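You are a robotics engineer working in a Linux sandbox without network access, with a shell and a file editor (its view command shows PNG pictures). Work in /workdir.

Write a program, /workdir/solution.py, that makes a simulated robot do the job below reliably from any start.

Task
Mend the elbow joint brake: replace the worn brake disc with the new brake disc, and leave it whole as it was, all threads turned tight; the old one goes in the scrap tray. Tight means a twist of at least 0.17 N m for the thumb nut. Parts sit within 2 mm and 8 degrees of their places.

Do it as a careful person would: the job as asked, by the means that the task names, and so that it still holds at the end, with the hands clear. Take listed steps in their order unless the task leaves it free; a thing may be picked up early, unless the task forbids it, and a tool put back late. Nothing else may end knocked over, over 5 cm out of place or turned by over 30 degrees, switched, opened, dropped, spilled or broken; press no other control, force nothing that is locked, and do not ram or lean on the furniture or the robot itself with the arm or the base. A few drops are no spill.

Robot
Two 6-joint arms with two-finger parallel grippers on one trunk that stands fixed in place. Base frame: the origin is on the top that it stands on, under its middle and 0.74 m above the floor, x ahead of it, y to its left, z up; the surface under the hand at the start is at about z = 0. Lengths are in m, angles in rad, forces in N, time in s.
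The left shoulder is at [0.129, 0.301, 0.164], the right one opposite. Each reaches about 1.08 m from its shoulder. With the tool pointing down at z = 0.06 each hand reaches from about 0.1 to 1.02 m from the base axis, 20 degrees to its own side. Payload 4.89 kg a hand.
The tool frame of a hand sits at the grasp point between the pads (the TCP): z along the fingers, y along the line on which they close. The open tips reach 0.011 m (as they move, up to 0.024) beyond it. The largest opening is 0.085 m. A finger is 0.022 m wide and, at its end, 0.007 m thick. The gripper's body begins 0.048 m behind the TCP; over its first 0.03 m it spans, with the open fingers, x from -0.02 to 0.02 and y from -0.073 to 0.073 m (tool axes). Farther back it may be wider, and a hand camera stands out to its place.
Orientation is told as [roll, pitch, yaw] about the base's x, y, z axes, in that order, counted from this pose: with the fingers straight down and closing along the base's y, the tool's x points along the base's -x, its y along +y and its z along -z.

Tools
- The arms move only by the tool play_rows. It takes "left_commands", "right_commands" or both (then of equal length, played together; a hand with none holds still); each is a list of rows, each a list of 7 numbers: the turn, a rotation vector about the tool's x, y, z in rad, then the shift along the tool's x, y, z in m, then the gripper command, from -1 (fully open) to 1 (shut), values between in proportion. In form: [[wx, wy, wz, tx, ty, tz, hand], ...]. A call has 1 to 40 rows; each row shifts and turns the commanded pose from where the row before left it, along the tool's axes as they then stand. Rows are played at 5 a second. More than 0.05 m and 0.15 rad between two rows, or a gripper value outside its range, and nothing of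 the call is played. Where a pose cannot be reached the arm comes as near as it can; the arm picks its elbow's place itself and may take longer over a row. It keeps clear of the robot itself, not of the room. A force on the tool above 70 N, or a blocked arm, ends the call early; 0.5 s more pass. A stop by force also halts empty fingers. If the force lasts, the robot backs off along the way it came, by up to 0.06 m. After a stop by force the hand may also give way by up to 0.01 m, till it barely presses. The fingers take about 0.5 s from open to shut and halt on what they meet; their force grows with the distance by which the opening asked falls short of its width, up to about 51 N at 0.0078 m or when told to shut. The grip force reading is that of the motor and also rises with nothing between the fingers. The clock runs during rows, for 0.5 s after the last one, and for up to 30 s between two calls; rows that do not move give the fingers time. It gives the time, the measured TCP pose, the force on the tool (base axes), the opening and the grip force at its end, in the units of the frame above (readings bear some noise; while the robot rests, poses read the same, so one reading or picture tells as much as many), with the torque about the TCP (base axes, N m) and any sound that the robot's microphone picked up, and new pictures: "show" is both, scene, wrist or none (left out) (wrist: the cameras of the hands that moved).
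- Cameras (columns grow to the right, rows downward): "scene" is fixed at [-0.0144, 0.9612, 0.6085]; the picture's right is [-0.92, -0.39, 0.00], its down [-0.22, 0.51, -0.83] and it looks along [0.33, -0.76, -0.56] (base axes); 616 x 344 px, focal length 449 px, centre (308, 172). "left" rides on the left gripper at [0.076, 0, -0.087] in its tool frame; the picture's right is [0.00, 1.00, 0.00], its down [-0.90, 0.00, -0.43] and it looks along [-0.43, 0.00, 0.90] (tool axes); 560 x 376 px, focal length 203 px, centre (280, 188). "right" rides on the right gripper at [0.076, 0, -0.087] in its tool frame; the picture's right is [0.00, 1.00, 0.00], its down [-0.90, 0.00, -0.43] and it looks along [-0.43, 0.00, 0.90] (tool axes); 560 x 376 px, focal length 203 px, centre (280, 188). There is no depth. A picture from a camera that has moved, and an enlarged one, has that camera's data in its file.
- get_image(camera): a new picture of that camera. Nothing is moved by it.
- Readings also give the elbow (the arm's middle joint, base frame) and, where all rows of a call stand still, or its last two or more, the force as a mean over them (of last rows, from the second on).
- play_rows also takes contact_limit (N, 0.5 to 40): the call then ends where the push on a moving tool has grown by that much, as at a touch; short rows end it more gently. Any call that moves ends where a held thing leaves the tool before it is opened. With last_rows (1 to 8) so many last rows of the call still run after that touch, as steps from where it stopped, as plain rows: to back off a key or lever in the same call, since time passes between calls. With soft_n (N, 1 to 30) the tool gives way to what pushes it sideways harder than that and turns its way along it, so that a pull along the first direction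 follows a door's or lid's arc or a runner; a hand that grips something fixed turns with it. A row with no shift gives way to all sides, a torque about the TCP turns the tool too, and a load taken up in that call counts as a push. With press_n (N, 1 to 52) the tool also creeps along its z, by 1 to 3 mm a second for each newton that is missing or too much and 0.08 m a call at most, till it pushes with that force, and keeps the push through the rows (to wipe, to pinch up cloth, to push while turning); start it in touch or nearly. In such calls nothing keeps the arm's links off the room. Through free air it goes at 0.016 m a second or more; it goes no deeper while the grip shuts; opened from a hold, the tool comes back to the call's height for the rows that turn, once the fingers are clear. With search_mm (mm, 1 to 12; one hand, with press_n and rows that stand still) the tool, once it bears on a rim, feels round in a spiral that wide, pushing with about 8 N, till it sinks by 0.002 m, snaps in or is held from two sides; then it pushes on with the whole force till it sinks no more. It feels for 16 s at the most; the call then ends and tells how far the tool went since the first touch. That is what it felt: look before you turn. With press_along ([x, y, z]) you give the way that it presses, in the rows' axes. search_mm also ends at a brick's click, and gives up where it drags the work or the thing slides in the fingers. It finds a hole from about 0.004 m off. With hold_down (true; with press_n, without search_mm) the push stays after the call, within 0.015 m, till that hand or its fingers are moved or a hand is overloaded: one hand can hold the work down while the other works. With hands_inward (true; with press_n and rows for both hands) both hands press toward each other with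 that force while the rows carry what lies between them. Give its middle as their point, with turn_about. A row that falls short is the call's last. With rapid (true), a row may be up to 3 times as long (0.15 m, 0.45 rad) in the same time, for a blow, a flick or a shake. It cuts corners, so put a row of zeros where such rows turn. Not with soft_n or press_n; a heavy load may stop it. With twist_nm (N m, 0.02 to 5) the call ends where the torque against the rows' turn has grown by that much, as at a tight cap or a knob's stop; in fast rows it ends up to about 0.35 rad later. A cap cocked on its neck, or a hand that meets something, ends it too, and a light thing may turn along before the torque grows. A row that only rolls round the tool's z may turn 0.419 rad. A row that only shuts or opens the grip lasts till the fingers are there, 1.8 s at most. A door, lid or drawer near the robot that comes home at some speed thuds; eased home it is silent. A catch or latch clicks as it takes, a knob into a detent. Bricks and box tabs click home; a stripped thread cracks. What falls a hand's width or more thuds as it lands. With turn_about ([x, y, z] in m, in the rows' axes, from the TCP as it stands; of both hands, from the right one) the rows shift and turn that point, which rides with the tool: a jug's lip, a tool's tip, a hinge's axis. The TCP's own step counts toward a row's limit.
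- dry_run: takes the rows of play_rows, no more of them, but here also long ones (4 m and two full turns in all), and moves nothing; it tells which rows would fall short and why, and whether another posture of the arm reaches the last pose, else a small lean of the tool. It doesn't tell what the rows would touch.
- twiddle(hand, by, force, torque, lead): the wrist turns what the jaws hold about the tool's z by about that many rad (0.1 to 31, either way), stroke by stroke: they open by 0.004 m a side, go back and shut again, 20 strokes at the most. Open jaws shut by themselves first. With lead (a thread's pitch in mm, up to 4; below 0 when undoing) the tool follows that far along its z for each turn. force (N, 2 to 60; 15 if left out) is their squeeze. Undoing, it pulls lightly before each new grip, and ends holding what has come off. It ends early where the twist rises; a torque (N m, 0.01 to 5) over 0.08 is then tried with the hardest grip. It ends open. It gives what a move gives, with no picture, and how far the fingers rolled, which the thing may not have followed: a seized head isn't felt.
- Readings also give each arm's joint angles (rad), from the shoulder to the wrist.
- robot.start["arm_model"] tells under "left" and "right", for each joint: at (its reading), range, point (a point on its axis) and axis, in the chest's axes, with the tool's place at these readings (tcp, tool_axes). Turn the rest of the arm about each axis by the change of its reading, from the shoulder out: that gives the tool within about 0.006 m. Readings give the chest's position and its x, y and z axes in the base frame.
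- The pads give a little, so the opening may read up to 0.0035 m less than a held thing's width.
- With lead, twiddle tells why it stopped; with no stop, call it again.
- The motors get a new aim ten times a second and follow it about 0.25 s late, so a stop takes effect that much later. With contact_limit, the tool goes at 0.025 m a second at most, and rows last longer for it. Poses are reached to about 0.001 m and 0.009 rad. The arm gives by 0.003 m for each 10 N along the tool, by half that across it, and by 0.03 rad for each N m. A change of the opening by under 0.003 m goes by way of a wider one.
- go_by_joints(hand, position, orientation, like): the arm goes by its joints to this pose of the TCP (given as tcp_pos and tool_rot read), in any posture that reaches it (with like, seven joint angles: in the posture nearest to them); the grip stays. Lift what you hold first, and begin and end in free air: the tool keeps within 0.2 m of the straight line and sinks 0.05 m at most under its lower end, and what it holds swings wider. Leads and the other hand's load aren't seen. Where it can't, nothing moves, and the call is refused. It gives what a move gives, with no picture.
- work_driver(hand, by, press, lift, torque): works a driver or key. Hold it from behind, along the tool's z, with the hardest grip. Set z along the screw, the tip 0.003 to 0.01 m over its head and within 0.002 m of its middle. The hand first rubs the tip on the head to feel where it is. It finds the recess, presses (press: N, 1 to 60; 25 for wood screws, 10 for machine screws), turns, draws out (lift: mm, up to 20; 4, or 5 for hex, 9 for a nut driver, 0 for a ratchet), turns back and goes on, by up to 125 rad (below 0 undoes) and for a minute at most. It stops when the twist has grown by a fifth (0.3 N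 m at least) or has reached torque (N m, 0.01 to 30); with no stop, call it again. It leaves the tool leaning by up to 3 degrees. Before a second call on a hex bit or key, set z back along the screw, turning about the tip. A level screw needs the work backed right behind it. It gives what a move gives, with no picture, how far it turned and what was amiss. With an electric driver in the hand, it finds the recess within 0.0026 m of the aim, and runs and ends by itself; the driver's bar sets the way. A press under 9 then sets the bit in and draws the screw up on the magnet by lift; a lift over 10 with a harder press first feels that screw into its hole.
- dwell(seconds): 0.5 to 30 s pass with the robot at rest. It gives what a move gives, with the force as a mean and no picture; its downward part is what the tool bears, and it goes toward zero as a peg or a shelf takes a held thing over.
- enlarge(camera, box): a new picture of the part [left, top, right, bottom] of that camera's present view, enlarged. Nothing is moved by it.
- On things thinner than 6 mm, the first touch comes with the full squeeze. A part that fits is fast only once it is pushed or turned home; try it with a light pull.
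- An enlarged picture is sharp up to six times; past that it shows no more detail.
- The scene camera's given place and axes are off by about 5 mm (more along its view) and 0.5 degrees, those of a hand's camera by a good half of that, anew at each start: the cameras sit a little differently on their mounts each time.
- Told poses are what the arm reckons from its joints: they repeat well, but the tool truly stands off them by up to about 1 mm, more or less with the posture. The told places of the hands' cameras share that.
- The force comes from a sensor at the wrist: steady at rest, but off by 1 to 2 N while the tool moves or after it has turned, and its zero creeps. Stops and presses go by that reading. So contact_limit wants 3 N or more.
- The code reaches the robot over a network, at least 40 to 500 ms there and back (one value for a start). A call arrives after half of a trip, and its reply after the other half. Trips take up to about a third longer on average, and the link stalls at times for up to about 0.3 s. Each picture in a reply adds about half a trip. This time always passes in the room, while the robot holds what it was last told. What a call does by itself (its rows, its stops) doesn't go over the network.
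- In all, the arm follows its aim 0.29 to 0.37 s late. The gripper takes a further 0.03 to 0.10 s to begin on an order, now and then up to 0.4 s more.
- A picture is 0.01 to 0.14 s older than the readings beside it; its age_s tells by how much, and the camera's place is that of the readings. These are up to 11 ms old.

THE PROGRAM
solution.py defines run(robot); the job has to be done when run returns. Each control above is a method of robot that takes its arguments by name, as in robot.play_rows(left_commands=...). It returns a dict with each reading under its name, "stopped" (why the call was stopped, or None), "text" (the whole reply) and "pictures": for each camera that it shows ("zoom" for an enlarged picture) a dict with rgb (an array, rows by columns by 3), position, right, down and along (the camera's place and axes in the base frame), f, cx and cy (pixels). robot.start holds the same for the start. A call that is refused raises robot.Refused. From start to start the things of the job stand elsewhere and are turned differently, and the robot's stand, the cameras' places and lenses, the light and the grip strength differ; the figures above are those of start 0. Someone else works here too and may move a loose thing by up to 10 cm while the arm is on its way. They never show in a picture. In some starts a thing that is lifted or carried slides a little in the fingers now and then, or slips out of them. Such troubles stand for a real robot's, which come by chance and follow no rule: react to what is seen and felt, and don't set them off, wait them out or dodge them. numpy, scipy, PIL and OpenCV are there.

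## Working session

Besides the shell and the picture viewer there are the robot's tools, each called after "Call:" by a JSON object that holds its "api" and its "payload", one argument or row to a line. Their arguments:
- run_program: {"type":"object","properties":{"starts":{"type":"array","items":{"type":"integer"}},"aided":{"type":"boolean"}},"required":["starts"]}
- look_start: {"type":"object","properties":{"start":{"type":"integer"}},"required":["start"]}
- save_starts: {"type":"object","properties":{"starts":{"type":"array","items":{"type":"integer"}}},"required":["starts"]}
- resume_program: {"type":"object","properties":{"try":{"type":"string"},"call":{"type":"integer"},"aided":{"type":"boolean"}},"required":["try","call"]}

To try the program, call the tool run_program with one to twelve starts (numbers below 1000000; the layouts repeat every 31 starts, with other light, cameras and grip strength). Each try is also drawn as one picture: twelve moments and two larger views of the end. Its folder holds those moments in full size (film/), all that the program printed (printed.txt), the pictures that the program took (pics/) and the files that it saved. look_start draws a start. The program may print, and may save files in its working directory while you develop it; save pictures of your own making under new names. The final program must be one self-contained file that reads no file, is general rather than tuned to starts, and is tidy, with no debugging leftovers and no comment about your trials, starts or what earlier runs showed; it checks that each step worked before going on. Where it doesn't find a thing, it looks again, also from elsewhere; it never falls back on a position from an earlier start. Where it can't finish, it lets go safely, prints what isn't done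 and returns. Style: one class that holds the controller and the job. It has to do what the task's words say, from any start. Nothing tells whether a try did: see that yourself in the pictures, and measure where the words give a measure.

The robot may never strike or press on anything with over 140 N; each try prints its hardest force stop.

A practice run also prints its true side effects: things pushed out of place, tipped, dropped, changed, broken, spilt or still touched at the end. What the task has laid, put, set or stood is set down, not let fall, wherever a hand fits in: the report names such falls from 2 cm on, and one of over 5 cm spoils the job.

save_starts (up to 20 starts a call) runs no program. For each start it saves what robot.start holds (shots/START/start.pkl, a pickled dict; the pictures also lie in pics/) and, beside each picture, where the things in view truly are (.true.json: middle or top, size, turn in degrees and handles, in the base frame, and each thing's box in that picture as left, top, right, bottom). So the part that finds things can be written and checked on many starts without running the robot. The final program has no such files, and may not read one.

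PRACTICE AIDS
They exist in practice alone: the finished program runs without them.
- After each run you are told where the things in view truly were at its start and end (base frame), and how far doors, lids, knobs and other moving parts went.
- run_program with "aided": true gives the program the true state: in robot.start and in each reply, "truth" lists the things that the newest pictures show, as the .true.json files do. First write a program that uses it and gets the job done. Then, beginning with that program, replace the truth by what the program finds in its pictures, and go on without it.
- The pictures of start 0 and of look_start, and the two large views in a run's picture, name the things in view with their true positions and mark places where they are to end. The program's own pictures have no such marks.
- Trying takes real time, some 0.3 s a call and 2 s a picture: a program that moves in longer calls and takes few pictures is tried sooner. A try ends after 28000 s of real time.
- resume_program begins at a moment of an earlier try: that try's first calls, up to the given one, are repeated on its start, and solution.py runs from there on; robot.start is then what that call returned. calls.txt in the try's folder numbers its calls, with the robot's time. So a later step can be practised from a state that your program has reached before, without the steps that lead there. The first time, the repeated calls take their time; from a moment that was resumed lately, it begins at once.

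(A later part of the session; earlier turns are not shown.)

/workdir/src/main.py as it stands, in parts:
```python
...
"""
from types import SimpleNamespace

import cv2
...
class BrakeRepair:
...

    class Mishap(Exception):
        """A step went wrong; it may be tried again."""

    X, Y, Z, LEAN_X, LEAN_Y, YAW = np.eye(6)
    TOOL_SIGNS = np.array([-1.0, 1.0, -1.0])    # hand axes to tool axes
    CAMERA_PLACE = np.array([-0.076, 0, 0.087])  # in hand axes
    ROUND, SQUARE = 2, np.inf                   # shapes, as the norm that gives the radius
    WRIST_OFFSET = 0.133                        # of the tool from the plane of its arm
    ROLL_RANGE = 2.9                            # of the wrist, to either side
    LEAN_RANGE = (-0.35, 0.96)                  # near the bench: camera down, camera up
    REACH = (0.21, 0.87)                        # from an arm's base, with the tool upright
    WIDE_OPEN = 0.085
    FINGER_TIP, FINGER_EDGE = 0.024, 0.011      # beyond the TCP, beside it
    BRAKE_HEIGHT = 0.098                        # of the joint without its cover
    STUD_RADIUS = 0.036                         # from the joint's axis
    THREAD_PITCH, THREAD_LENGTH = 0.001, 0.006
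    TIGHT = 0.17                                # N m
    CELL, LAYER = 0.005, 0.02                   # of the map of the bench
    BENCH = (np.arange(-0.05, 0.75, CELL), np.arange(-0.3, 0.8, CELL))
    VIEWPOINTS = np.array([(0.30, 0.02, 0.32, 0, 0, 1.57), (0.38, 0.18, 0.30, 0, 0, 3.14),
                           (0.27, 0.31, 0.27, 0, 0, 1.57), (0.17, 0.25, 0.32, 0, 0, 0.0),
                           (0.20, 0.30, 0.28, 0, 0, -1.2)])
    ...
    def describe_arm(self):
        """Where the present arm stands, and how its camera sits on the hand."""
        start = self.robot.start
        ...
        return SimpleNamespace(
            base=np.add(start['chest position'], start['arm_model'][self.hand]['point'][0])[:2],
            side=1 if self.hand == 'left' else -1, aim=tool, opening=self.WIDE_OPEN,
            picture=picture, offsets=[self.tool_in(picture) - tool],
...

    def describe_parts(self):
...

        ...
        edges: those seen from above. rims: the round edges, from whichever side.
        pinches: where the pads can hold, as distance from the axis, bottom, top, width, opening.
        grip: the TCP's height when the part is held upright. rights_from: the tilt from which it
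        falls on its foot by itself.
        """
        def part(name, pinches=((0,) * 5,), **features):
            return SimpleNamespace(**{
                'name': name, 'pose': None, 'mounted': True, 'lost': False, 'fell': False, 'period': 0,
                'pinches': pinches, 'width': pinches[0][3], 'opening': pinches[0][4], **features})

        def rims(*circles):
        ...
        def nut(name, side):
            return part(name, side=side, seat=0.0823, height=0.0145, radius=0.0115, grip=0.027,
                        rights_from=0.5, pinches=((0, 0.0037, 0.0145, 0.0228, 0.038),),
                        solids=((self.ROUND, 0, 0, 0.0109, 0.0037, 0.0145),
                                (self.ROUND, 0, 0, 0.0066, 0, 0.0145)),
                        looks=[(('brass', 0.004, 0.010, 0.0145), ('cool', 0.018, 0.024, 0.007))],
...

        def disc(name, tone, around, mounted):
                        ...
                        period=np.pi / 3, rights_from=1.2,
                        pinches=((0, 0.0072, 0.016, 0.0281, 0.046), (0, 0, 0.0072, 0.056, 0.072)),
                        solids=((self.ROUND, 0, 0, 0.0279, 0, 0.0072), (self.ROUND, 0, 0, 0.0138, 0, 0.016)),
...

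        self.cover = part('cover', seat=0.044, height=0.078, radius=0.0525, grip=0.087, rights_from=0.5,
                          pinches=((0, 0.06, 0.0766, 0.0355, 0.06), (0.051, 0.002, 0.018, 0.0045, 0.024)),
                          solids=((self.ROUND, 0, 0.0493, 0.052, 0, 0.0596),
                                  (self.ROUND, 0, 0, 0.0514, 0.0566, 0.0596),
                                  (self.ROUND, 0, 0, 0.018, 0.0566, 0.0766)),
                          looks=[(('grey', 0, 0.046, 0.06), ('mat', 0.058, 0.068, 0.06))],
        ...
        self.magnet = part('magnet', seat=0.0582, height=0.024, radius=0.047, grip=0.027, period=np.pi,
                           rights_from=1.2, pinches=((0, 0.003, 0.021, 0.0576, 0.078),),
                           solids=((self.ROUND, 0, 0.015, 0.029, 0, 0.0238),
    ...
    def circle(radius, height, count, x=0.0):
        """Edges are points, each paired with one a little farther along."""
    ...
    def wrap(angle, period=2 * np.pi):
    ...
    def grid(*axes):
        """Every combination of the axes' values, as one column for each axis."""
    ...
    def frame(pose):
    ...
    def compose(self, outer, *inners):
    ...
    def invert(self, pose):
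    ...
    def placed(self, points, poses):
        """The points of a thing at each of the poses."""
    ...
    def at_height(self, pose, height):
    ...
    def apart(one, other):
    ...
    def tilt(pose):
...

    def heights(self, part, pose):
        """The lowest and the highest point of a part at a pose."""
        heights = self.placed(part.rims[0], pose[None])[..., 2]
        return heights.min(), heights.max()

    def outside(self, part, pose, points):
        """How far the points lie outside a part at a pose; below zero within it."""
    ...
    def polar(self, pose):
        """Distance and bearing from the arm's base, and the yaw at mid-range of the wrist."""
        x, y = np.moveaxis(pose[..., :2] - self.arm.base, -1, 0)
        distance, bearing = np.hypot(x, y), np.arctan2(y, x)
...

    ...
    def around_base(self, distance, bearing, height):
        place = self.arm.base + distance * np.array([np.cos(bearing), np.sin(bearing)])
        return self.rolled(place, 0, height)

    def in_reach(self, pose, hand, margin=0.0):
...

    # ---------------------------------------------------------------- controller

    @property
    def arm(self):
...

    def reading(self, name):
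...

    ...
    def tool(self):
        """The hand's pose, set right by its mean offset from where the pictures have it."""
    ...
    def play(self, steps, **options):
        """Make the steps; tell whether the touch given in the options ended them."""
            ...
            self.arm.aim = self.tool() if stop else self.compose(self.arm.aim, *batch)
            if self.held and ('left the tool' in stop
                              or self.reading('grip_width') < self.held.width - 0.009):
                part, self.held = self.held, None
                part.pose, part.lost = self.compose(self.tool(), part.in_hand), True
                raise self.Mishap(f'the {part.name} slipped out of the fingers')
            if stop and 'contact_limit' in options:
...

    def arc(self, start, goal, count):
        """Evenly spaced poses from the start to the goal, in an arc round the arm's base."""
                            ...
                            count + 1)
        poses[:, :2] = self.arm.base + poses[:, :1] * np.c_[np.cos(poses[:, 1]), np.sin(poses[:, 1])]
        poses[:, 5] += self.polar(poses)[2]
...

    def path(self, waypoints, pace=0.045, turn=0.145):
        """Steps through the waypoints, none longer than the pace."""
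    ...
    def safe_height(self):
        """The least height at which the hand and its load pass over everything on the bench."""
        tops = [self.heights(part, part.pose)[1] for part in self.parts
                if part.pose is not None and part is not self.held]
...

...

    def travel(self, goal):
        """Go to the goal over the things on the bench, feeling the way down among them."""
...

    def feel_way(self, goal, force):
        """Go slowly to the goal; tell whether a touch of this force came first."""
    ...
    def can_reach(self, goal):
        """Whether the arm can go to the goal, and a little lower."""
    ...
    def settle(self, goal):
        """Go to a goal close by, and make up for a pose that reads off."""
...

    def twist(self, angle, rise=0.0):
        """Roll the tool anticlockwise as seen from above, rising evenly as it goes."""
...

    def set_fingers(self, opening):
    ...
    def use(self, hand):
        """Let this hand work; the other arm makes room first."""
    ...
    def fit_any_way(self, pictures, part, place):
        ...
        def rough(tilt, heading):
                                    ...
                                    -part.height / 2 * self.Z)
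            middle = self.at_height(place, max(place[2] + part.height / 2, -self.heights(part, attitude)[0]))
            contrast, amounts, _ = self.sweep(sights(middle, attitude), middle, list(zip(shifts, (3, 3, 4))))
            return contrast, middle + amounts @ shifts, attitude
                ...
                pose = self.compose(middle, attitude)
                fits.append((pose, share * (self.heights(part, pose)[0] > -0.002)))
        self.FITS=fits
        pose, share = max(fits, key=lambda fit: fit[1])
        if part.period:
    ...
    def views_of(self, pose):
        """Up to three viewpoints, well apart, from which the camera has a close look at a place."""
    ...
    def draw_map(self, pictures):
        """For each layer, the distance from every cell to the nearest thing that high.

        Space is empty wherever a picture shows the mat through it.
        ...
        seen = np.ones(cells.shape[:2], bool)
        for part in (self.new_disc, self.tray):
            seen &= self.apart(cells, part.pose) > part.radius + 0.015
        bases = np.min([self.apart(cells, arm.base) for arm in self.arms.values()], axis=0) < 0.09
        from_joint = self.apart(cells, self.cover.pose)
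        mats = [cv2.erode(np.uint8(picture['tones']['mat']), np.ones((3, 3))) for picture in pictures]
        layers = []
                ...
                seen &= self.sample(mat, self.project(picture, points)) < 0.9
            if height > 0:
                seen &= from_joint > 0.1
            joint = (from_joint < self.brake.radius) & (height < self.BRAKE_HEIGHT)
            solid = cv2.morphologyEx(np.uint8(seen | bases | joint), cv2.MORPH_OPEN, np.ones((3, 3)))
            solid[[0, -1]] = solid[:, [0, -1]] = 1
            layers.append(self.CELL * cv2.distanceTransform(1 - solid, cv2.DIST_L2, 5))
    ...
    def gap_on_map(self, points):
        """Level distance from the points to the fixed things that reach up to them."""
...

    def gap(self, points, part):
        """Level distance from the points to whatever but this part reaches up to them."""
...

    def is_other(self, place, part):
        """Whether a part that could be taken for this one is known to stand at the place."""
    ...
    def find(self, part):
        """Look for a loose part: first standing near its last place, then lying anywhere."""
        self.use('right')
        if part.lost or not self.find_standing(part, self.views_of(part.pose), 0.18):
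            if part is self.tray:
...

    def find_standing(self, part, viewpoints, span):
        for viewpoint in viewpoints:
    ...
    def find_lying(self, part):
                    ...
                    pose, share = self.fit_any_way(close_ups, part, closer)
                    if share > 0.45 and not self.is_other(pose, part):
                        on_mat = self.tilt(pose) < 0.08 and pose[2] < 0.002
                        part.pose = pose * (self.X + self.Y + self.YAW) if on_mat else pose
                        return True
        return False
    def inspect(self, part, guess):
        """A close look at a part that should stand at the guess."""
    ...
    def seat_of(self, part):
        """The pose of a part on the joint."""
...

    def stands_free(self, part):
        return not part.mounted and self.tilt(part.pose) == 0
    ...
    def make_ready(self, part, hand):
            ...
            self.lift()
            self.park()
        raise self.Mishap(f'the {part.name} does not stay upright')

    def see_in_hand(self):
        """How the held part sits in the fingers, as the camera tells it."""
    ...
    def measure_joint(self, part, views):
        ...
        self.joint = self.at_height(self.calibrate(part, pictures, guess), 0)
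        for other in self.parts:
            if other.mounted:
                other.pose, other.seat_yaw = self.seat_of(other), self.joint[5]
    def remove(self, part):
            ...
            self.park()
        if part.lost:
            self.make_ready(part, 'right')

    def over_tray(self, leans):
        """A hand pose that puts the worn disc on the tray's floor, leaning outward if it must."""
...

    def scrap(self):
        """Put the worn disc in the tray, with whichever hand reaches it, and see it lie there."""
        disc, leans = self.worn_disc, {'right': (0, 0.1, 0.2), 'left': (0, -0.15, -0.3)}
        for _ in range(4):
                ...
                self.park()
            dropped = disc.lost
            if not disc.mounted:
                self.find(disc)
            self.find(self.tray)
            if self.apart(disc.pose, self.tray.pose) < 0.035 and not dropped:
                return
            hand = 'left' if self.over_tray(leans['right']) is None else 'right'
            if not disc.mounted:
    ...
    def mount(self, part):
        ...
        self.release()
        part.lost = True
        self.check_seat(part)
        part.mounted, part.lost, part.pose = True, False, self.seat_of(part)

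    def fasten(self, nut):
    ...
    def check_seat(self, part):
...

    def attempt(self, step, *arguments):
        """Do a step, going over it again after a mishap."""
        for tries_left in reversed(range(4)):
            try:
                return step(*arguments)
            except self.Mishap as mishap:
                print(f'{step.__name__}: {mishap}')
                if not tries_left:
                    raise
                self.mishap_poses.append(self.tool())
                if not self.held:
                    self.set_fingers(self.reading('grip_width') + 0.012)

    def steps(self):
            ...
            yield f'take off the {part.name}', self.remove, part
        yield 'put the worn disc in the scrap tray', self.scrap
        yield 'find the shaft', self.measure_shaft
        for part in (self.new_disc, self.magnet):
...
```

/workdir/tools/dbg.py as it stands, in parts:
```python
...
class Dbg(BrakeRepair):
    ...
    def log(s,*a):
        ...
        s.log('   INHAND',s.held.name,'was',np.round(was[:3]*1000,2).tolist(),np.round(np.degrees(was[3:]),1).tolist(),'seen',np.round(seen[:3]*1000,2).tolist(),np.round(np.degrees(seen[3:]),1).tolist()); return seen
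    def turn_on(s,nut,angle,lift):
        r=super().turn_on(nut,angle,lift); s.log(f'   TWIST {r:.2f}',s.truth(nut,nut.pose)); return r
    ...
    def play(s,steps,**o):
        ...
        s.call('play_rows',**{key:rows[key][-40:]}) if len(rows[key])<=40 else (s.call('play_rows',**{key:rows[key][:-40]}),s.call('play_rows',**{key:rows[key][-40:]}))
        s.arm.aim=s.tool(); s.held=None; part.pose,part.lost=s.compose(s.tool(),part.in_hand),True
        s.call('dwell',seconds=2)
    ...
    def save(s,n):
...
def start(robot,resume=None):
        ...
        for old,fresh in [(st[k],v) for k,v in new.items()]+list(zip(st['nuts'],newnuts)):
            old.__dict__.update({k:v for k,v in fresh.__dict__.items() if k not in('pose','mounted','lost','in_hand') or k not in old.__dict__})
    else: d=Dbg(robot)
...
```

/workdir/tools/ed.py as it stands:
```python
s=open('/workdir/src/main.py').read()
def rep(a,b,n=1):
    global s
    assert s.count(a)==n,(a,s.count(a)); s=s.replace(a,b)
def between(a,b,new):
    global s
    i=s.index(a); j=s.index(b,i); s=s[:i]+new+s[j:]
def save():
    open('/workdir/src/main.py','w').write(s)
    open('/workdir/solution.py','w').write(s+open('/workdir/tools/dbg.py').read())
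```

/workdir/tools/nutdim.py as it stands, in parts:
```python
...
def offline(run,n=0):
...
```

View /workdir/v/a.png

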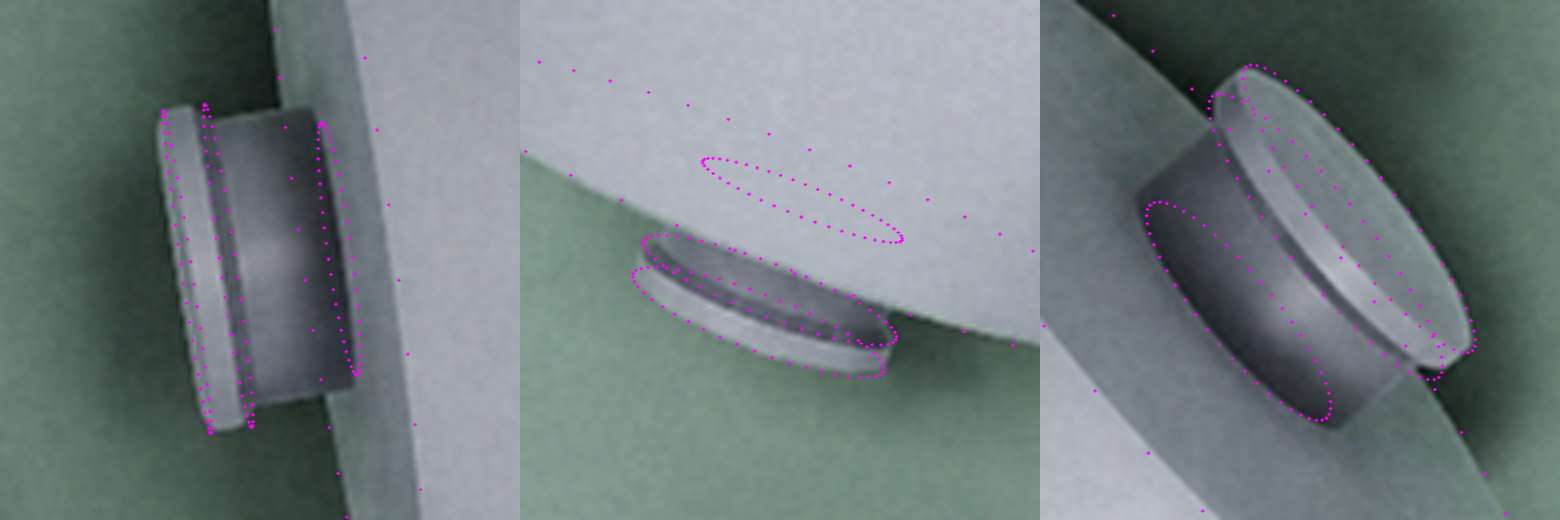

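```bash
cd /workdir && python - <<'E'
import sys; sys.path.insert(0,'tools')
from ed import *
rep("from types import SimpleNamespace\n","from itertools import product\nfrom types import SimpleNamespace\n")
between("    WRIST_OFFSET = 0.133 ","    BRAKE_HEIGHT =",'''    HAND_SPHERES = ((0, 0.053, 0.035, 0.022), (0, -0.053, 0.035, 0.022), (-0.072, 0, 0.1, 0.026),
                    (0, 0, 0.1, 0.055), (0, 0, 0.19, 0.055))    # behind the fingers: middle, radius
    WRIST_OFFSET = 0.133                        # of the tool from the plane of its arm
    ROLL_RANGE = 2.9                            # of the wrist, to either side
    LEAN_RANGE = (-0.85, 1.18)                  # near the bench: camera down, camera up
    REACH = (0.21, 0.87)                        # from an arm's base, with the tool upright
    WIDE_OPEN = 0.085
    FINGER_EDGE = 0.011                         # beside the TCP
''')
rep('''            base=np.add(start['chest position'], start['arm_model'][self.hand]['point'][0])[:2],
''','''            base=np.add(start['chest position'], start['arm_model'][self.hand]['point'][0]),
''')
rep("pose[..., :2] - self.arm.base, -1, 0)","pose[..., :2] - self.arm.base[:2], -1, 0)")
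rep("place = self.arm.base + distance *","place = self.arm.base[:2] + distance *")
rep("poses[:, :2] = self.arm.base + poses","poses[:, :2] = self.arm.base[:2] + poses")
rep('''        def part(name, pinches=((0,) * 5,), **features):
            return SimpleNamespace(**{
                'name': name, 'pose': None, 'mounted': True, 'lost': False, 'fell': False, 'period': 0,
''','''        def part(name, solids=(), pinches=((0,) * 5,), **features):
            hull = [self.circle(outer, height, 16, x)[0] for _, shift, _, outer, *heights in solids
                    for height in heights for x in {shift, -shift}]
            return SimpleNamespace(**{
                'name': name, 'pose': None, 'mounted': True, 'lost': False, 'fell': False, 'period': 0,
                'solids': solids, 'hull': np.reshape(hull, (-1, 3)),
''')
rep("pinches=((0, 0.06, 0.0766, 0.0355, 0.06),","pinches=((0, 0.073, 0.077, 0.0355, 0.06),")
rep("(self.ROUND, 0, 0, 0.018, 0.0566, 0.0766)),","(self.ROUND, 0, 0, 0.0175, 0.0566, 0.0766)),")
rep('''    def heights(self, part, pose):
        """The lowest and the highest point of a part at a pose."""
        heights = self.placed(part.rims[0], pose[None])[..., 2]
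        return heights.min(), heights.max()
''','''    def heights(self, points, pose):
        """The heights of the points of a thing at a pose."""
        return self.placed(points, pose[None])[0, :, 2]
''')
rep("-self.heights(part, attitude)[0]))\n            contrast","-self.heights(part.rims[0], attitude).min()))\n            contrast")
rep("share * (self.heights(part, pose)[0] > -0.002)))","share * (self.heights(part.rims[0], pose).min() > -0.0025)))")
rep("        self.FITS=fits\n","")
rep('''    # ---------------------------------------------------------------- controller
''','''    def finger_tip(self, opening):
        """How far the fingers reach beyond the TCP."""
        return 0.0237 - 0.013 * (opening / self.WIDE_OPEN) ** 2.7

    def spheres(self, poses, part):
        """Middles and radii of spheres that fill the hand at each pose, open and shut for a part."""
        openings = (part.width, part.opening) if part else (self.WIDE_OPEN,)
        x, side, opening, up = self.grid((-0.0075, 0, 0.0075), (-1, 1), openings, (0.0035, 0.011, 0.022))
        fingers = np.hstack([x, side * (opening / 2 + 0.0035), up - self.finger_tip(openings[0]),
                             np.full_like(x, 0.0035)])
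        spheres = np.vstack([fingers, self.HAND_SPHERES])
        return self.placed(spheres[:, :3], poses), spheres[:, 3]

    def wrist_joints(self, poses):
        """Places of the wrist's three joints at each hand pose, from the hand to the forearm."""
        up = self.frame(poses).apply((0, 0, 1))
        last = poses[:, :3] + 0.242 * up
        across = self.frame(np.outer(self.polar(last)[2], self.YAW)).apply((0, 1, 0))
        back = np.cross(up, across)
        middle = last + 0.1 * back / np.linalg.norm(back, axis=1, keepdims=True)
        return np.stack([last, middle, middle + self.arm.side * self.WRIST_OFFSET * across], axis=1)

    # ---------------------------------------------------------------- controller
''')
rep('''            if self.held and ('left the tool' in stop
                              or self.reading('grip_width') < self.held.width - 0.009):
                part, self.held = self.held, None
                part.pose, part.lost = self.compose(self.tool(), part.in_hand), True
''','''            if self.held and ('left the tool' in stop or self.reading('grip_width') < 0.6 * self.held.width):
                part, self.held = self.held, None
                part.pose, part.fell = self.compose(self.tool(), part.in_hand), True
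''')
between("        tops = [self.heights(part, part.pose)[1]","    def travel(",'''        tops = [self.heights(part.hull, part.pose).max() for part in self.parts
                if part.pose is not None and part is not self.held]
        hanging = self.held.grip + 0.007 if self.held else self.finger_tip(0) + 0.012
        return max(self.BRAKE_HEIGHT, *tops, 0) + hanging

    def route(self, goal):
        """Waypoints from here to over the goal; a part that is being righted is kept low."""
        safe = self.safe_height()
        low = max(self.arm.aim[2], goal[2]) if self.held and self.held.lost else safe
        routes = [[self.at_height(pose, max(pose[2], height)) for pose in (self.arm.aim, goal)]
                  for height in (*np.arange(low, safe, 0.015), *safe + np.arange(4) * 0.06)]
        return next((route for route in routes if self.is_clear(self.arc(*route, 30))), routes[-4])

''')
rep('''            if height > 0:
                seen &= from_joint > 0.1
            joint = (from_joint < self.brake.radius) & (height < self.BRAKE_HEIGHT)
            solid = cv2.morphologyEx(np.uint8(seen | bases | joint), cv2.MORPH_OPEN, np.ones((3, 3)))
''','''            solid = cv2.morphologyEx(np.uint8(seen | bases), cv2.MORPH_OPEN, np.ones((3, 3)))
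''')
rep('''        for part in (self.new_disc, self.tray):
            seen &= self.apart(cells, part.pose) > part.radius + 0.015
''','''        for part, margin in ((self.new_disc, 0.015), (self.tray, 0.015), (self.cover, 0.05)):
            seen &= self.apart(cells, part.pose) > part.radius + margin
''')
rep("        from_joint = self.apart(cells, self.cover.pose)\n","")
rep('''        """For each layer, the distance from every cell to the nearest thing that high.
''','''        """For each layer, the distance from every cell to the nearest unknown thing that high.
''')
between("    def gap(self, points, part):","    def is_other(",'''    def gap(self, points, radii, part):
        """How far spheres round the points keep from everything on the bench but this part."""
        gaps = [self.outside(other, other.pose, points) for other in (*self.parts, self.tray, self.housing)
                if other is not part and other.pose is not None]
        return np.min([self.gap_on_map(points - np.multiply.outer(radii, (0, 0, 0.5))), *gaps], axis=0) - radii

    def room(self, poses, part=None):
        """The least gap round the hand at each pose, and round the wrist where the hand leans far."""
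        joints = self.wrist_joints(poses)
        wrist = np.minimum(self.gap(joints, 0.06, None), joints[..., 2] - 0.06).min(axis=1)
        return np.minimum(self.gap(*self.spheres(poses, part), part).min(axis=1),
                          np.where(self.tilt(poses) > 0.5, wrist, np.inf))

    def is_clear(self, poses):
        """Whether the hand and its load keep off the bench and the things on it at all the poses."""
        if self.map is None:
            return True
        points, radii = self.spheres(poses, self.held)
        gaps = [self.room(poses, self.held), points[..., 2] - radii]
        if self.held:
            load = self.placed(self.held.hull, self.compose(poses, self.held.in_hand))
            gaps += [self.gap(load, 0, self.held), load[..., 2]]
        return min(gap.min() for gap in gaps) > 0.006

    def choose(self, poses, part, cost=0.0):
        """The hand pose with enough room and the least cost that the arm can reach, if any."""
        def like(pose):
            turns = (self.frame(pose).inv() * self.frame(poses)).magnitude()
            return (self.apart(poses, pose) < 0.04) & (turns < 0.35)

        if not len(poses):
            return None
        roll, room = abs(self.roll(poses)), self.room(poses, part)
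        cost = (cost + 0.01 * roll + 5 * np.maximum(0.025 - room, 0) + 2 * (room < 0.001)
                + 0.3 * sum(like(failed) for failed in self.mishap_poses))
        stretch = np.linalg.norm(self.wrist_joints(poses)[:, 2] - self.arm.base, axis=1)
        usable = (roll < self.ROLL_RANGE) & (stretch < 0.815) & ((room > -0.004) | (not part.lost))
        for _ in range(24):
            if usable.any():
                best = poses[np.where(usable, cost, np.inf).argmin()]
                if self.can_reach(best):
                    return best
                usable &= ~like(best)
        return None

''')
between("        if part.lost or not self.find_standing(part, self.views_of","    def find_standing(",'''        part.lost = part.lost or not self.find_standing(part, self.views_of(part.pose), 0.18)
        if part.lost and not (self.find_standing(part, [*self.VIEWPOINTS, *self.MORE_VIEWPOINTS], 0.5)
                              if part is self.tray else self.find_lying(part)):
            raise self.Mishap(f'the {part.name} is not to be seen')
        part.lost = part.mounted or self.tilt(part.pose) > 0

''')
rep('''                    if share > 0.45 and not self.is_other(pose, part):
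                        on_mat = self.tilt(pose) < 0.08 and pose[2] < 0.002
                        part.pose = pose * (self.X + self.Y + self.YAW) if on_mat else pose
''','''                    if share > 0.42 and not self.is_other(pose, part):
                        lowest = self.heights(part.hull, pose).min()
                        part.pose = pose - min(lowest, 0) * self.Z
                        if self.tilt(pose) < 0.08 and lowest < 0.002:
                            part.pose = pose * (self.X + self.Y + self.YAW)
''')
between("    def stands_free(","    def see_in_hand(",'''    def upright_grips(self, part):
        """Hand poses straight over a part that stands upright, and a cost for each."""
        yaws, cost = np.arange(12) * np.pi / 6, 0.0
        if part is self.magnet or (part.mounted and part is self.worn_disc):
            yaws = np.add.outer((0, np.pi), (0, -0.5, 0.5)).ravel()
            cost = 0.06 * abs(self.wrap(yaws, np.pi))
        return self.compose(part.pose, part.grip * self.Z + np.outer(yaws, self.YAW)), cost

    def righting_grips(self, part, offset, bottom, top):
        """Hand poses that pinch a part however it lies; those that hold well and right it cost least."""
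        turn, angle, aside, depth = self.grid(np.arange(24) * np.pi / 12, np.arange(36) * np.pi / 18,
                                              np.arange(-3, 4) * 0.003, np.arange(1, 5) * 0.003)
        poses = self.compose(part.pose, turn * self.YAW,
                             offset * self.Y + (bottom + top) / 2 * self.Z + angle * self.LEAN_Y,
                             aside * self.X + (self.finger_tip(part.width) - depth) * self.Z)
        along = np.linspace(-0.5, 0.5, 5) * (top - bottom)
        on_pads = np.minimum(self.FINGER_EDGE - abs(aside + along * np.sin(angle)), depth + along * np.cos(angle))
        hold = np.clip(on_pads / 0.005, 0, 1).mean(axis=1)
        slant = abs(self.frame(poses).apply((0, 1, 0))[:, 2])
        cost = (0.3 * self.best_lean(part, -angle)[1] + 0.25 * (1 - hold)
                + 0.05 * self.tilt(poses) ** 2 + 0.15 * slant)
        usable = (hold > 0.4) & (slant < 0.6) & (self.tilt(poses) < self.LEAN_RANGE[1])
        poses, cost = poses[usable], cost[usable]
        points, radii = self.spheres(poses, part)
        free = (np.minimum(points[..., 2] - 0.0035, self.outside(part, part.pose, points)) - radii).min(axis=1)
        return poses[free > -0.001], cost[free > -0.001]

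    def best_lean(self, part, angles):
        """The lean that sets a part held at each angle down nearest to upright, and what is left to do."""
        rests, middle = np.array([0, 0.5, -0.5, 1]) * np.pi, np.mean(self.LEAN_RANGE)
        wanted = self.wrap(rests - angles - middle) + middle
        leans = np.clip(wanted, *self.LEAN_RANGE)
        short = abs(wanted - leans)
        left = abs(rests) + short * np.where((rests == 0) & (short < part.rights_from), 1, 4) + 0.1 * leans ** 2
        return leans[np.arange(len(leans)), left.argmin(axis=1)], left.min(axis=1)

    def grasp(self, part, hands):
        """Close the first of the hands that can get at the part on it."""
        for hand, pinch in product(hands, part.pinches if part.lost else part.pinches[:1]):
            self.use(hand)
            *line, part.width, part.opening = pinch
            poses, cost = self.righting_grips(part, *line) if part.lost else self.upright_grips(part)
            goal = self.choose(poses, part, cost)
            if goal is not None:
                break
        else:
            raise self.Mishap(f'no hand can get at the {part.name}')
        self.arm.opening = part.opening
        self.travel(self.compose(goal, 0.035 * self.Z))
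        if self.hand == 'right' and not (part.mounted or part.lost):
            before, part.pose = part.pose, self.inspect(part, part.pose)
            goal = goal + (part.pose - before) * (self.X + self.Y)
        self.go_down(goal, part)
        self.close_on(part)

    def go_down(self, goal, part):
        """Bring the open fingers round a part."""
        self.settle(self.compose(goal, 0.03 * self.Z))
        if self.feel_way(goal, 6):
            if self.compose(self.invert(goal), self.tool())[2] > 0.003:
                raise self.Mishap(f'the fingers met something on the way to the {part.name}')
            self.back_off(0.001)

    def close_on(self, part):
        self.set_fingers(0.0)
        if abs(self.reading('grip_width') - part.width) > 0.003:
            raise self.Mishap(f'the fingers did not close on the {part.name}')
        self.held = part
        part.in_hand = self.compose(self.invert(self.tool()), part.pose)
        if abs(part.in_hand[1]) < 0.01:
            part.in_hand[1] = 0

    def lift(self):
        """Draw the held part slowly off what it rests on."""
        part = self.held
        on_joint = self.apart(part.pose, self.joint) < self.brake.radius
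        height = max(self.safe_height() * on_joint, self.arm.aim[2] + 0.012)
        part.mounted = False
        if self.feel_way(self.at_height(self.arm.aim, height), 30):
            self.held = None
            self.set_fingers(part.opening)
            if self.apart(part.pose, self.seat_of(part)) < 0.003:
                part.mounted, part.lost, part.pose = True, False, self.seat_of(part)
            raise self.Mishap(f'the {part.name} does not come off')

    def release(self):
        part, self.held = self.held, None
        part.pose = self.compose(self.tool(), part.in_hand)
        self.set_fingers(part.opening)
        self.back_off(0.035)

    def set_down(self, goal, floor=0.0):
        """Set the held part down gently; the goal is the hand's pose when it touches."""
        part = self.held
        self.travel(goal + 0.012 * self.Z)
        if self.feel_way(goal - 0.012 * self.Z, 4) and self.tool()[2] > goal[2] + 0.0065:
            raise self.Mishap(f'something lies under the {part.name}')
        self.release()
        if not part.lost:
            part.pose = self.at_height(part.pose * (self.X + self.Y + self.YAW), floor)

    def park(self):
        """Set the held part on clear mat near the joint, as upright as the hand can lean it."""
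        part = self.held
        x, y = self.grid(*[np.arange(-0.26, 0.27, 0.02)] * 2)
        places = (self.joint + x) * self.X + (self.joint + y) * self.Y
        gap = self.gap(self.placed(np.outer(range(4), (0, 0, 0.02)), places), 0, part).min(axis=1) - part.radius
        usable = (gap > 0.005) & self.in_reach(places, 'right', 0.04) & self.in_reach(places, 'left', 0.02)
        cost = self.apart(places, self.arm.aim) + 3 * np.maximum((0.08 if part.lost else 0.045) - gap, 0)
        places[:, 5] = self.polar(places)[2]
        rolls = np.outer(np.arange(-3, 4) * np.pi / 4, self.YAW)
        places, cost = (places[usable, None] + rolls).reshape(-1, 6), cost[usable].repeat(len(rolls))
        x, _, z = self.frame(part.in_hand).apply((0, 0, 1))
        for lean in np.outer((*self.best_lean(part, np.arctan2([[x]], z))[0], 0), self.LEAN_Y):
            attitude = self.compose(lean, part.in_hand)
            points, radii = self.spheres(lean[None], part)
            lowest = min(self.heights(part.hull, attitude).min(), (points[..., 2] - radii).min())
            middle = self.compose(attitude, part.height / 2 * self.Z)
            goal = self.choose(self.compose(places, lean - np.r_[middle[:2], lowest, 0, 0, 0]), part, cost)
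            if goal is not None:
                return self.set_down(goal)
        raise self.Mishap(f'there is no free place for the {part.name}')

    def make_ready(self, part, hand):
        """See to it that a part just found stands upright on the bench, where this hand can take it."""
        for _ in range(6):
            if not part.lost and self.in_reach(part.pose, hand):
                return
            self.grasp(part, ('right', 'left'))
            self.lift()
            self.park()
            self.find(part)
        raise self.Mishap(f'the {part.name} does not stay upright')

''')
rep('''    def twist(self, angle, rise=0.0):''','''    def back_off(self, distance):
        self.play(self.path([self.compose(self.arm.aim, distance * self.Z)], 0.015))

    def twist(self, angle, rise=0.0):''')
rep('''        for other in self.parts:
            if other.mounted:''','''        for other in (*self.parts, self.housing):
            if other.mounted:''')
rep('''        if part.lost:
            self.make_ready(part, 'right')
''','''        if part.lost:
            self.find(part)
            self.make_ready(part, 'right')
''')
rep('''    def scrap(self):
        """Put the worn disc in the tray, with whichever hand reaches it, and see it lie there."""
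        disc, leans = self.worn_disc, {''','''    def scrap(self, disc):
        """Lay the disc in the tray, with whichever hand reaches it, and see it lie there."""
        leans = {''')
rep("            dropped = disc.lost\n","")
rep('''< 0.035 and not dropped:
                return
''','''< 0.035 and not disc.fell:
                return
            disc.fell = False
''')
rep('''            self.park()
        self.make_ready(part, 'right')
''','''            self.park()
        self.find(part)
        self.make_ready(part, 'right')
''')
rep('''        part.lost = True
        self.check_seat(part)
        part.mounted, part.lost, part.pose = True, False, self.seat_of(part)
''','''        self.check_seat(part)
        part.mounted, part.pose = True, self.seat_of(part)
''')
rep('''    def attempt(self, step, *arguments):
        """Do a step, going over it again after a mishap."""
        for tries_left in reversed(range(4)):
            try:
                return step(*arguments)
''','''    def attempt(self, step, *arguments):
        """Do a step, going over it again after a mishap, with a closer look at its part."""
        self.mishap_poses = []
        for tries_left in reversed(range(8)):
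            try:
                return step(*arguments)
''')
rep('''                self.mishap_poses.append(self.tool())
''','''                self.mishap_poses.append(self.tool())
                for part in arguments[:1]:
                    part.lost = not part.mounted
''')
rep("self.scrap\n","self.scrap, self.worn_disc\n")
save()
E
python -c "import solution"; grep -n "stands_free\|FINGER_TIP\|\.rings\|steepest\|rims_in_sight" src/main.py tools/dbg.py
```

```text
tools/dbg.py:51:        for p in pictures: s.overlay(p,s.rims_in_sight(p,part,pose),pose,f"{p['n']} any {part.name} {share:.2f}",'any')
```

```bash
cd /workdir && sed -i 's/s.rims_in_sight(p,part,pose)/s.in_sight(p,part,part.rims,pose)/' tools/dbg.py && cat src/main.py tools/dbg.py > solution.py && cat > tools/tg.py <<'E'
import sys,time; sys.path[:0]=['tools','.']
from nutdim import *
def world(run,n):
    b,P,pic=offline(run,10); b.hand='right'
    for a in b.arms.values(): a.base=np.r_[a.base[:2],.164]
    b.draw_map([pic(k) for k in sorted(P)[:5]]) if b.cover.pose is not None else None
    return b
def setup(run,n):
    b0,P,pic=offline(run,20); b0.hand='right'
    for a in b0.arms.values(): a.base=np.r_[a.base[:2],.164]
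    b0.draw_map([pic(k) for k in sorted(P)[:5]])
    b,P,pic=offline(run,n); b.map=b0.map; b.hand='right'; b.housing.pose=b.joint
    for a in b.arms.values(): a.base=np.r_[a.base[:2],.164]
    b.can_reach=lambda g:True; b.mishap_poses=[]
    return b
def rest(b,part,xy,tilt,head,floor=0,spin=0):
    p=np.array([*xy,0,tilt*np.cos(head),tilt*np.sin(head),spin]); p[2]=floor-b.heights(part.hull,p).min(); return p
def trial(b,part,pose,tag):
    part.pose=pose; part.lost=True; part.mounted=False; b.held=None; t=time.process_time()
    for k,pinch in enumerate(part.pinches):
        *line,part.width,part.opening=pinch
        poses,cost=b.righting_grips(part,*line); g=b.choose(poses,part,cost)
        if g is not None: break
    else: print(tag,'NO GRIP'); return
    i=np.argmin(abs(poses-g).sum(1)); part.in_hand=b.compose(b.invert(g),pose); b.held=part; b.arm.aim=g+.012*b.Z; t1=time.process_time()-t
    lean=lambda g:np.degrees(np.arcsin(-b.frame(g).apply((1,0,0))[2]))
    out=f"{tag}: pinch {k} n={len(poses)} cost {cost[i]:.2f} lean {lean(g):.0f} tilt {np.degrees(b.tilt(g)):.0f} roll {b.roll(g):.1f} room {b.room(g[None],part)[0]*1000:.0f}"
    def sd(goal):
        p=b.compose(goal,part.in_hand); r=b.route(goal+.012*b.Z)
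        print(out,f"| park {np.round(goal[:2],2)} lean {lean(goal):.0f} roll {b.roll(goal):.1f} room {b.room(goal[None],part)[0]*1000:.0f} part tilt {np.degrees(b.tilt(p)):.0f} low {b.heights(part.hull,p).min()*1000:.1f} route z {r[0][2]*1000:.0f} {t1:.1f}s {time.process_time()-t-t1:.1f}s")
    b.set_down=sd; b.park(); b.held=None
if __name__=='__main__':
    b=setup('022_start4',240); print(np.round(b.joint,3),[(p.name,p.mounted,np.round(p.pose[:3],3).tolist()) for p in b.parts])
    J=b.joint[:2]
    for part in(b.new_disc,b.magnet,b.nuts[0],b.cover):
        old=part.pose
        for tag,xy,tilt,head,floor in(('flip',(.2,.08),np.pi,0,0),('flip by joint',J+(0,-.065-part.radius-.003),np.pi,0,0),('side',(.2,.08),np.pi/2,.5,0),('side2',(.2,.08),np.pi/2,3.5,0),('t20',(.2,.08),.35,1,0)):
            trial(b,part,rest(b,part,xy,tilt,head,floor),part.name[-6:]+' '+tag)
        part.pose=old
    n=b.nuts[0]
    for tag,xy,tilt,head,floor in(('plate up',J+(.048,.048),.01,0,.006),('plate side',J+(.048,.048),1.57,0,.006),('housing flip',J+(.03,0),3.14,0,.05),('housing side',J+(.03,0),1.57,1,.05)):
        trial(b,n,rest(b,n,xy,tilt,head,floor),'nut '+tag)
    n.pose=old
    trial(b,b.new_disc,rest(b,b.new_disc,J,.28,1,.056),'disc on shaft')
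    trial(b,b.new_disc,rest(b,b.new_disc,J,2.9,1,.058),'disc flip on shaft')
E
python tools/tg.py
```

```text
[0.323 0.224 0.    0.    0.    1.57 ] [('cover', False, [0.184, 0.224, 0.0]), ('first thumb nut', False, [0.284, 0.343, 0.0]), ('second thumb nut', False, [0.304, 0.104, 0.0]), ('magnet', False, [0.463, 0.144, 0.0]), ('worn disc', False, [0.334, 0.454, 0.004]), ('new disc', False, [0.134, 0.105, 0.0])]
w disc flip: pinch 1 n=3120 cost 0.42 lean -50 tilt 50 roll 0.0 room 1 | park [0.18 0.1 ] lean 68 roll -1.5 room 19 part tilt 62 low 0.0 route z 56 0.7s 0.0s
w disc flip by joint: pinch 1 n=3120 cost 0.45 lean -50 tilt 50 roll 0.4 room 11 | park [0.18 0.1 ] lean 68 roll -1.5 room 16 part tilt 62 low 0.0 route z 68 0.7s 0.1s
w disc side: pinch 0 n=265 cost 0.17 lean -20 tilt 20 roll 1.1 room 54 | park [0.16 0.1 ] lean 68 roll -1.5 room 21 part tilt 2 low 0.0 route z 57 0.3s 0.0s
w disc side2: pinch 0 n=256 cost 0.18 lean -20 tilt 21 roll -2.3 room 21 | park [0.18 0.1 ] lean 68 roll -1.5 room 17 part tilt 2 low 0.0 route z 57 0.3s 0.0s
w disc t20: pinch 0 n=1105 cost 0.13 lean 0 tilt 4 roll 1.3 room 41 | park [0.18 0.1 ] lean 20 roll -2.4 room 46 part tilt 0 low -0.0 route z 52 0.3s 0.0s
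magnet flip: pinch 0 n=2396 cost 0.54 lean -50 tilt 50 roll 1.3 room 6 | park [0.24 0.1 ] lean 68 roll -1.5 room 8 part tilt 62 low 0.0 route z 70 0.4s 0.0s
magnet flip by joint: pinch 0 n=2396 cost 0.49 lean -50 tilt 50 roll -0.1 room 10 | park [0.4 0.1] lean 68 roll -0.8 room 14 part tilt 62 low 0.0 route z 132 0.4s 0.1s
magnet side: pinch 0 n=519 cost 0.13 lean -29 tilt 34 roll 1.1 room 1 | park [ 0.15 -0.03] lean 60 roll 0.0 room 21 part tilt 0 low 0.7 route z 79 0.3s 0.0s
magnet side2: pinch 0 n=325 cost 0.24 lean -9 tilt 26 roll -2.2 room 22 | park [0.23 0.1 ] lean 68 roll -1.5 room 5 part tilt 12 low 0.0 route z 53 0.3s 0.0s
magnet t20: pinch 0 n=1974 cost 0.04 lean -20 tilt 20 roll 1.3 room 6 | park [0.23 0.11] lean -0 roll 0.0 room 14 part tilt 0 low 0.0 route z 42 0.4s 0.0s
mb nut flip: pinch 0 n=168 cost 0.66 lean -30 tilt 30 roll 0.0 room 17 | park [0.22 0.07] lean 60 roll -1.5 room 8 part tilt 90 low 6.7 route z 40 0.3s 0.1s
mb nut flip by joint: pinch 0 n=168 cost 0.66 lean -50 tilt 50 roll 0.7 room 8 | park [0.24 0.09] lean 40 roll -1.5 room 19 part tilt 90 low 2.8 route z 67 0.3s 0.1s
mb nut side: pinch 0 n=148 cost 0.09 lean -20 tilt 20 roll 1.1 room 11 | park [ 0.12 -0.03] lean 68 roll -0.8 room 24 part tilt 2 low 4.8 route z 55 0.3s 0.1s
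mb nut side2: pinch 0 n=98 cost 0.17 lean -0 tilt 6 roll -2.3 room 12 | park [ 0.12 -0.03] lean 68 roll -0.8 room 24 part tilt 22 low 0.5 route z 55 0.3s 0.1s
mb nut t20: pinch 0 n=536 cost 0.07 lean 0 tilt 4 roll 1.3 room 16 | park [0.23 0.1 ] lean 20 roll -1.6 room 28 part tilt 0 low 0.3 route z 40 0.3s 0.1s
cover flip: pinch 1 n=1728 cost 0.52 lean -30 tilt 30 roll 0.2 room 36 | park [0.16 0.27] lean 60 roll -0.8 room 24 part tilt 90 low 0.0 route z 119 0.6s 0.0s
cover flip by joint: pinch 1 n=1728 cost 0.52 lean -30 tilt 30 roll 0.1 room 38 | park [0.16 0.27] lean 60 roll -0.8 room 24 part tilt 90 low 0.0 route z 119 0.6s 0.0s
cover side: pinch 0 n=1310 cost 0.06 lean -20 tilt 20 roll 1.2 room 62 | park [ 0.19 -0.03] lean 68 roll 0.0 room 26 part tilt 2 low -0.0 route z 120 0.3s 0.0s
cover side2: pinch 0 n=1310 cost 0.07 lean -30 tilt 31 roll -2.3 room 26 | park [0.17 0.22] lean 60 roll 0.0 room 26 part tilt 0 low -0.0 route z 106 0.3s 0.0s
cover t20: pinch 0 n=5902 cost 0.00 lean 10 tilt 10 roll -1.5 room 79 | park [0.18 0.2 ] lean -10 roll 0.0 room 55 part tilt 0 low -0.0 route z 128 0.5s 0.0s
nut plate up: pinch 0 n=4606 cost 0.06 lean -0 tilt 1 roll 0.1 room 3 | park [0.38 0.35] lean -0 roll 0.8 room 41 part tilt 0 low -0.0 route z 90 0.5s 0.1s
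nut plate side NO GRIP
nut housing flip: pinch 0 n=7200 cost 0.63 lean -30 tilt 30 roll -0.2 room 2 | park [0.45 0.3 ] lean 60 roll 1.5 room 10 part tilt 90 low 4.0 route z 132 0.6s 0.1s
nut housing side: pinch 0 n=3280 cost 0.08 lean -20 tilt 20 roll 1.6 room 2 | park [0.45 0.29] lean 68 roll 1.6 room 4 part tilt 2 low 2.0 route z 89 0.4s 0.1s
disc on shaft: pinch 0 n=1206 cost 0.12 lean -6 tilt 7 roll 1.4 room 9 | park [0.36 0.35] lean 10 roll 0.8 room 39 part tilt 0 low 0.0 route z 137 0.3s 0.1s
disc flip on shaft: pinch 1 n=7416 cost 0.29 lean -66 tilt 67 roll 1.3 room 5 | park [0.17 0.1 ] lean 68 roll -1.6 room 16 part tilt 32 low 0.0 route z 139 0.9s 0.1s
```

```bash
cd /workdir && python - <<'E'
import sys; sys.path.insert(0,'tools')
from ed import *
rep('''        pinches: where the pads can hold, as distance from the axis, bottom, top, width, opening.
''','''        pinches: lines on which the pads can hold, as middle, length, the part's width there, and
        the opening for it; the fingers close along the middle's y, and the line runs along its z.
''')
rep("pinches=((0,) * 5,), **features","pinches=((0,) * 4,), **features")
rep("'width': pinches[0][3], 'opening': pinches[0][4]","'width': pinches[0][2], 'opening': pinches[0][3]")
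rep("rights_from=0.5, pinches=((0, 0.0037, 0.0145, 0.0228, 0.038),),","""rights_from=0.5,
                        pinches=((0.009 * self.Z, 0.011, 0.0228, 0.038),
                                 (0.007 * self.Z + np.pi / 2 * self.LEAN_X, 0.01, 0.015, 0.028)),""")
rep("pinches=((0, 0.0072, 0.016, 0.0281, 0.046), (0, 0, 0.0072, 0.056, 0.072)),","""pinches=((0.0116 * self.Z, 0.009, 0.0281, 0.046),
                                 (0.0036 * self.Z, 0.007, 0.056, 0.072)),""")
rep("pinches=((0, 0.073, 0.077, 0.0355, 0.06), (0.051, 0.002, 0.018, 0.0045, 0.024)),","""pinches=((0.075 * self.Z, 0.004, 0.0355, 0.06),
                                   (0.051 * self.Y + 0.01 * self.Z, 0.016, 0.0045, 0.024)),""")
rep("pinches=((0, 0.003, 0.021, 0.0576, 0.078),),","pinches=((0.012 * self.Z, 0.018, 0.0576, 0.078),),")
rep("def righting_grips(self, part, offset, bottom, top):","def righting_grips(self, part, middle, length):")
rep('''        poses = self.compose(part.pose, turn * self.YAW,
                             offset * self.Y + (bottom + top) / 2 * self.Z + angle * self.LEAN_Y,
''','''        poses = self.compose(part.pose, turn * self.YAW, middle, angle * self.LEAN_Y,
''')
rep("np.linspace(-0.5, 0.5, 5) * (top - bottom)","np.linspace(-0.5, 0.5, 5) * length")
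rep("5 * np.maximum(0.025 - room, 0) + 2 * (room < 0.001)","5 * np.maximum(0.025 - room, 0) + 200 * np.maximum(0.0035 - room, 0)")
rep('''        x, _, z = self.frame(part.in_hand).apply((0, 0, 1))
        for lean in np.outer((*self.best_lean(part, np.arctan2([[x]], z))[0], 0), self.LEAN_Y):''','''        x, y, z = self.frame(part.in_hand).apply((0, 0, 1))
        for lean in np.outer((*self.best_lean(part, np.arctan2([[x]], z + abs(y)))[0], 0), self.LEAN_Y):''')
save()
s=open('tools/dbg.py').read()
s=s.replace("    def turn_on(s,","""    def close_on(s,part):
        try: super().close_on(part)
        finally:
            if part.lost: s.log(f"   PINCH {part.name} w={s.reading('grip_width')*1000:.1f}/{part.width*1000:.1f} hand tilt {np.degrees(s.tilt(s.tool())):.0f} room {s.room(s.tool()[None],part)[0]*1000:.0f}")
    def release(s):
        part=s.held; super().release()
        if part.lost: s.log(f"   LAID {part.name} tilt {np.degrees(s.tilt(part.pose)):.0f} hand {np.degrees(s.tilt(s.tool())):.0f} low {s.heights(part.hull,part.pose).min()*1000:.1f} at {np.round(s.compose(part.pose,part.height/2*s.Z)[:2]*1000).tolist()}")
    def turn_on(s,""")
s=s.replace("part.pose,part.lost=s.compose(s.tool(),part.in_hand),True","part.pose,part.fell=s.compose(s.tool(),part.in_hand),True")
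s=s.replace("not in('pose','mounted','lost','in_hand')","not in('pose','mounted','lost','in_hand','fell','width','opening')")
open('tools/dbg.py','w').write(s)
E
cat > tools/rep.sh <<'E'
#!/bin/bash
for d in "$@"; do echo "== $d $(grep -c . $d/calls.txt) calls"; grep -E "^(MISHAP|DROP)|ANY|PINCH|LAID" $d/log.txt | grep -v induced | sed 's/thumb nut/nut/; s/ from \[[^]]*\] mid/ mid/; s/ from joint \[[^]]*\].*//; s/\.0\([],]\)/\1/g; s/ \[[^]]*\]$//; s/ y-\?[0-9.]* t/ t/; s/ [0-9.]*s TRUE/ T/' | cut -c1-${W:-130} | tail -n +${F:-1} | head -${N:-14}; done
E
cat src/main.py tools/dbg.py > solution.py; python tools/tg.py | grep -i "nut " | cut -c1-170; echo "INJECT={'cover':.45,'magnet':.55,'disc':.5,'nut':.3}; SEED=1" >> solution.py
```

```text
mb nut flip: pinch 0 n=208 cost 0.66 lean -30 tilt 30 roll 0.0 room 17 | park [0.22 0.07] lean 60 roll -1.5 room 8 part tilt 90 low 6.7 route z 40 0.4s 0.1s
mb nut flip by joint: pinch 0 n=208 cost 0.66 lean -50 tilt 50 roll 0.7 room 8 | park [0.24 0.09] lean 40 roll -1.5 room 19 part tilt 90 low 2.8 route z 67 0.4s 0.1s
mb nut side: pinch 0 n=148 cost 0.09 lean -20 tilt 20 roll 1.1 room 11 | park [ 0.12 -0.03] lean 68 roll -0.8 room 24 part tilt 2 low 4.9 route z 55 0.4s 0.1s
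mb nut side2: pinch 0 n=98 cost 0.17 lean -0 tilt 6 roll -2.3 room 12 | park [ 0.12 -0.03] lean 68 roll -0.8 room 24 part tilt 22 low 0.6 route z 55 0.4s 0.1s
mb nut t20: pinch 0 n=526 cost 0.07 lean 0 tilt 4 roll 1.3 room 16 | park [0.23 0.1 ] lean 20 roll -1.6 room 28 part tilt 0 low 0.4 route z 40 0.4s 0.1s
nut plate up: pinch 0 n=4530 cost 0.12 lean -0 tilt 1 roll 0.1 room 6 | park [0.39 0.35] lean -0 roll 0.0 room 25 part tilt 0 low -0.0 route z 92 0.6s 0.1s
nut plate side: pinch 1 n=5624 cost 0.16 lean -15 tilt 15 roll 2.2 room -1 | park [0.43 0.26] lean 0 roll -0.8 room 28 part tilt 90 low -0.0 route z 91 1.0s 0.1s
nut housing flip: pinch 0 n=7200 cost 0.66 lean -30 tilt 30 roll -0.2 room 3 | park [0.45 0.3 ] lean 60 roll 1.5 room 9 part tilt 90 low 6.6 route z 120 0.7s 0.1s
nut housing side: pinch 0 n=3280 cost 0.15 lean -30 tilt 30 roll 1.6 room 4 | park [0.45 0.3 ] lean 60 roll 1.5 room 10 part tilt 0 low 7.4 route z 91 0.5s 0.1s
```

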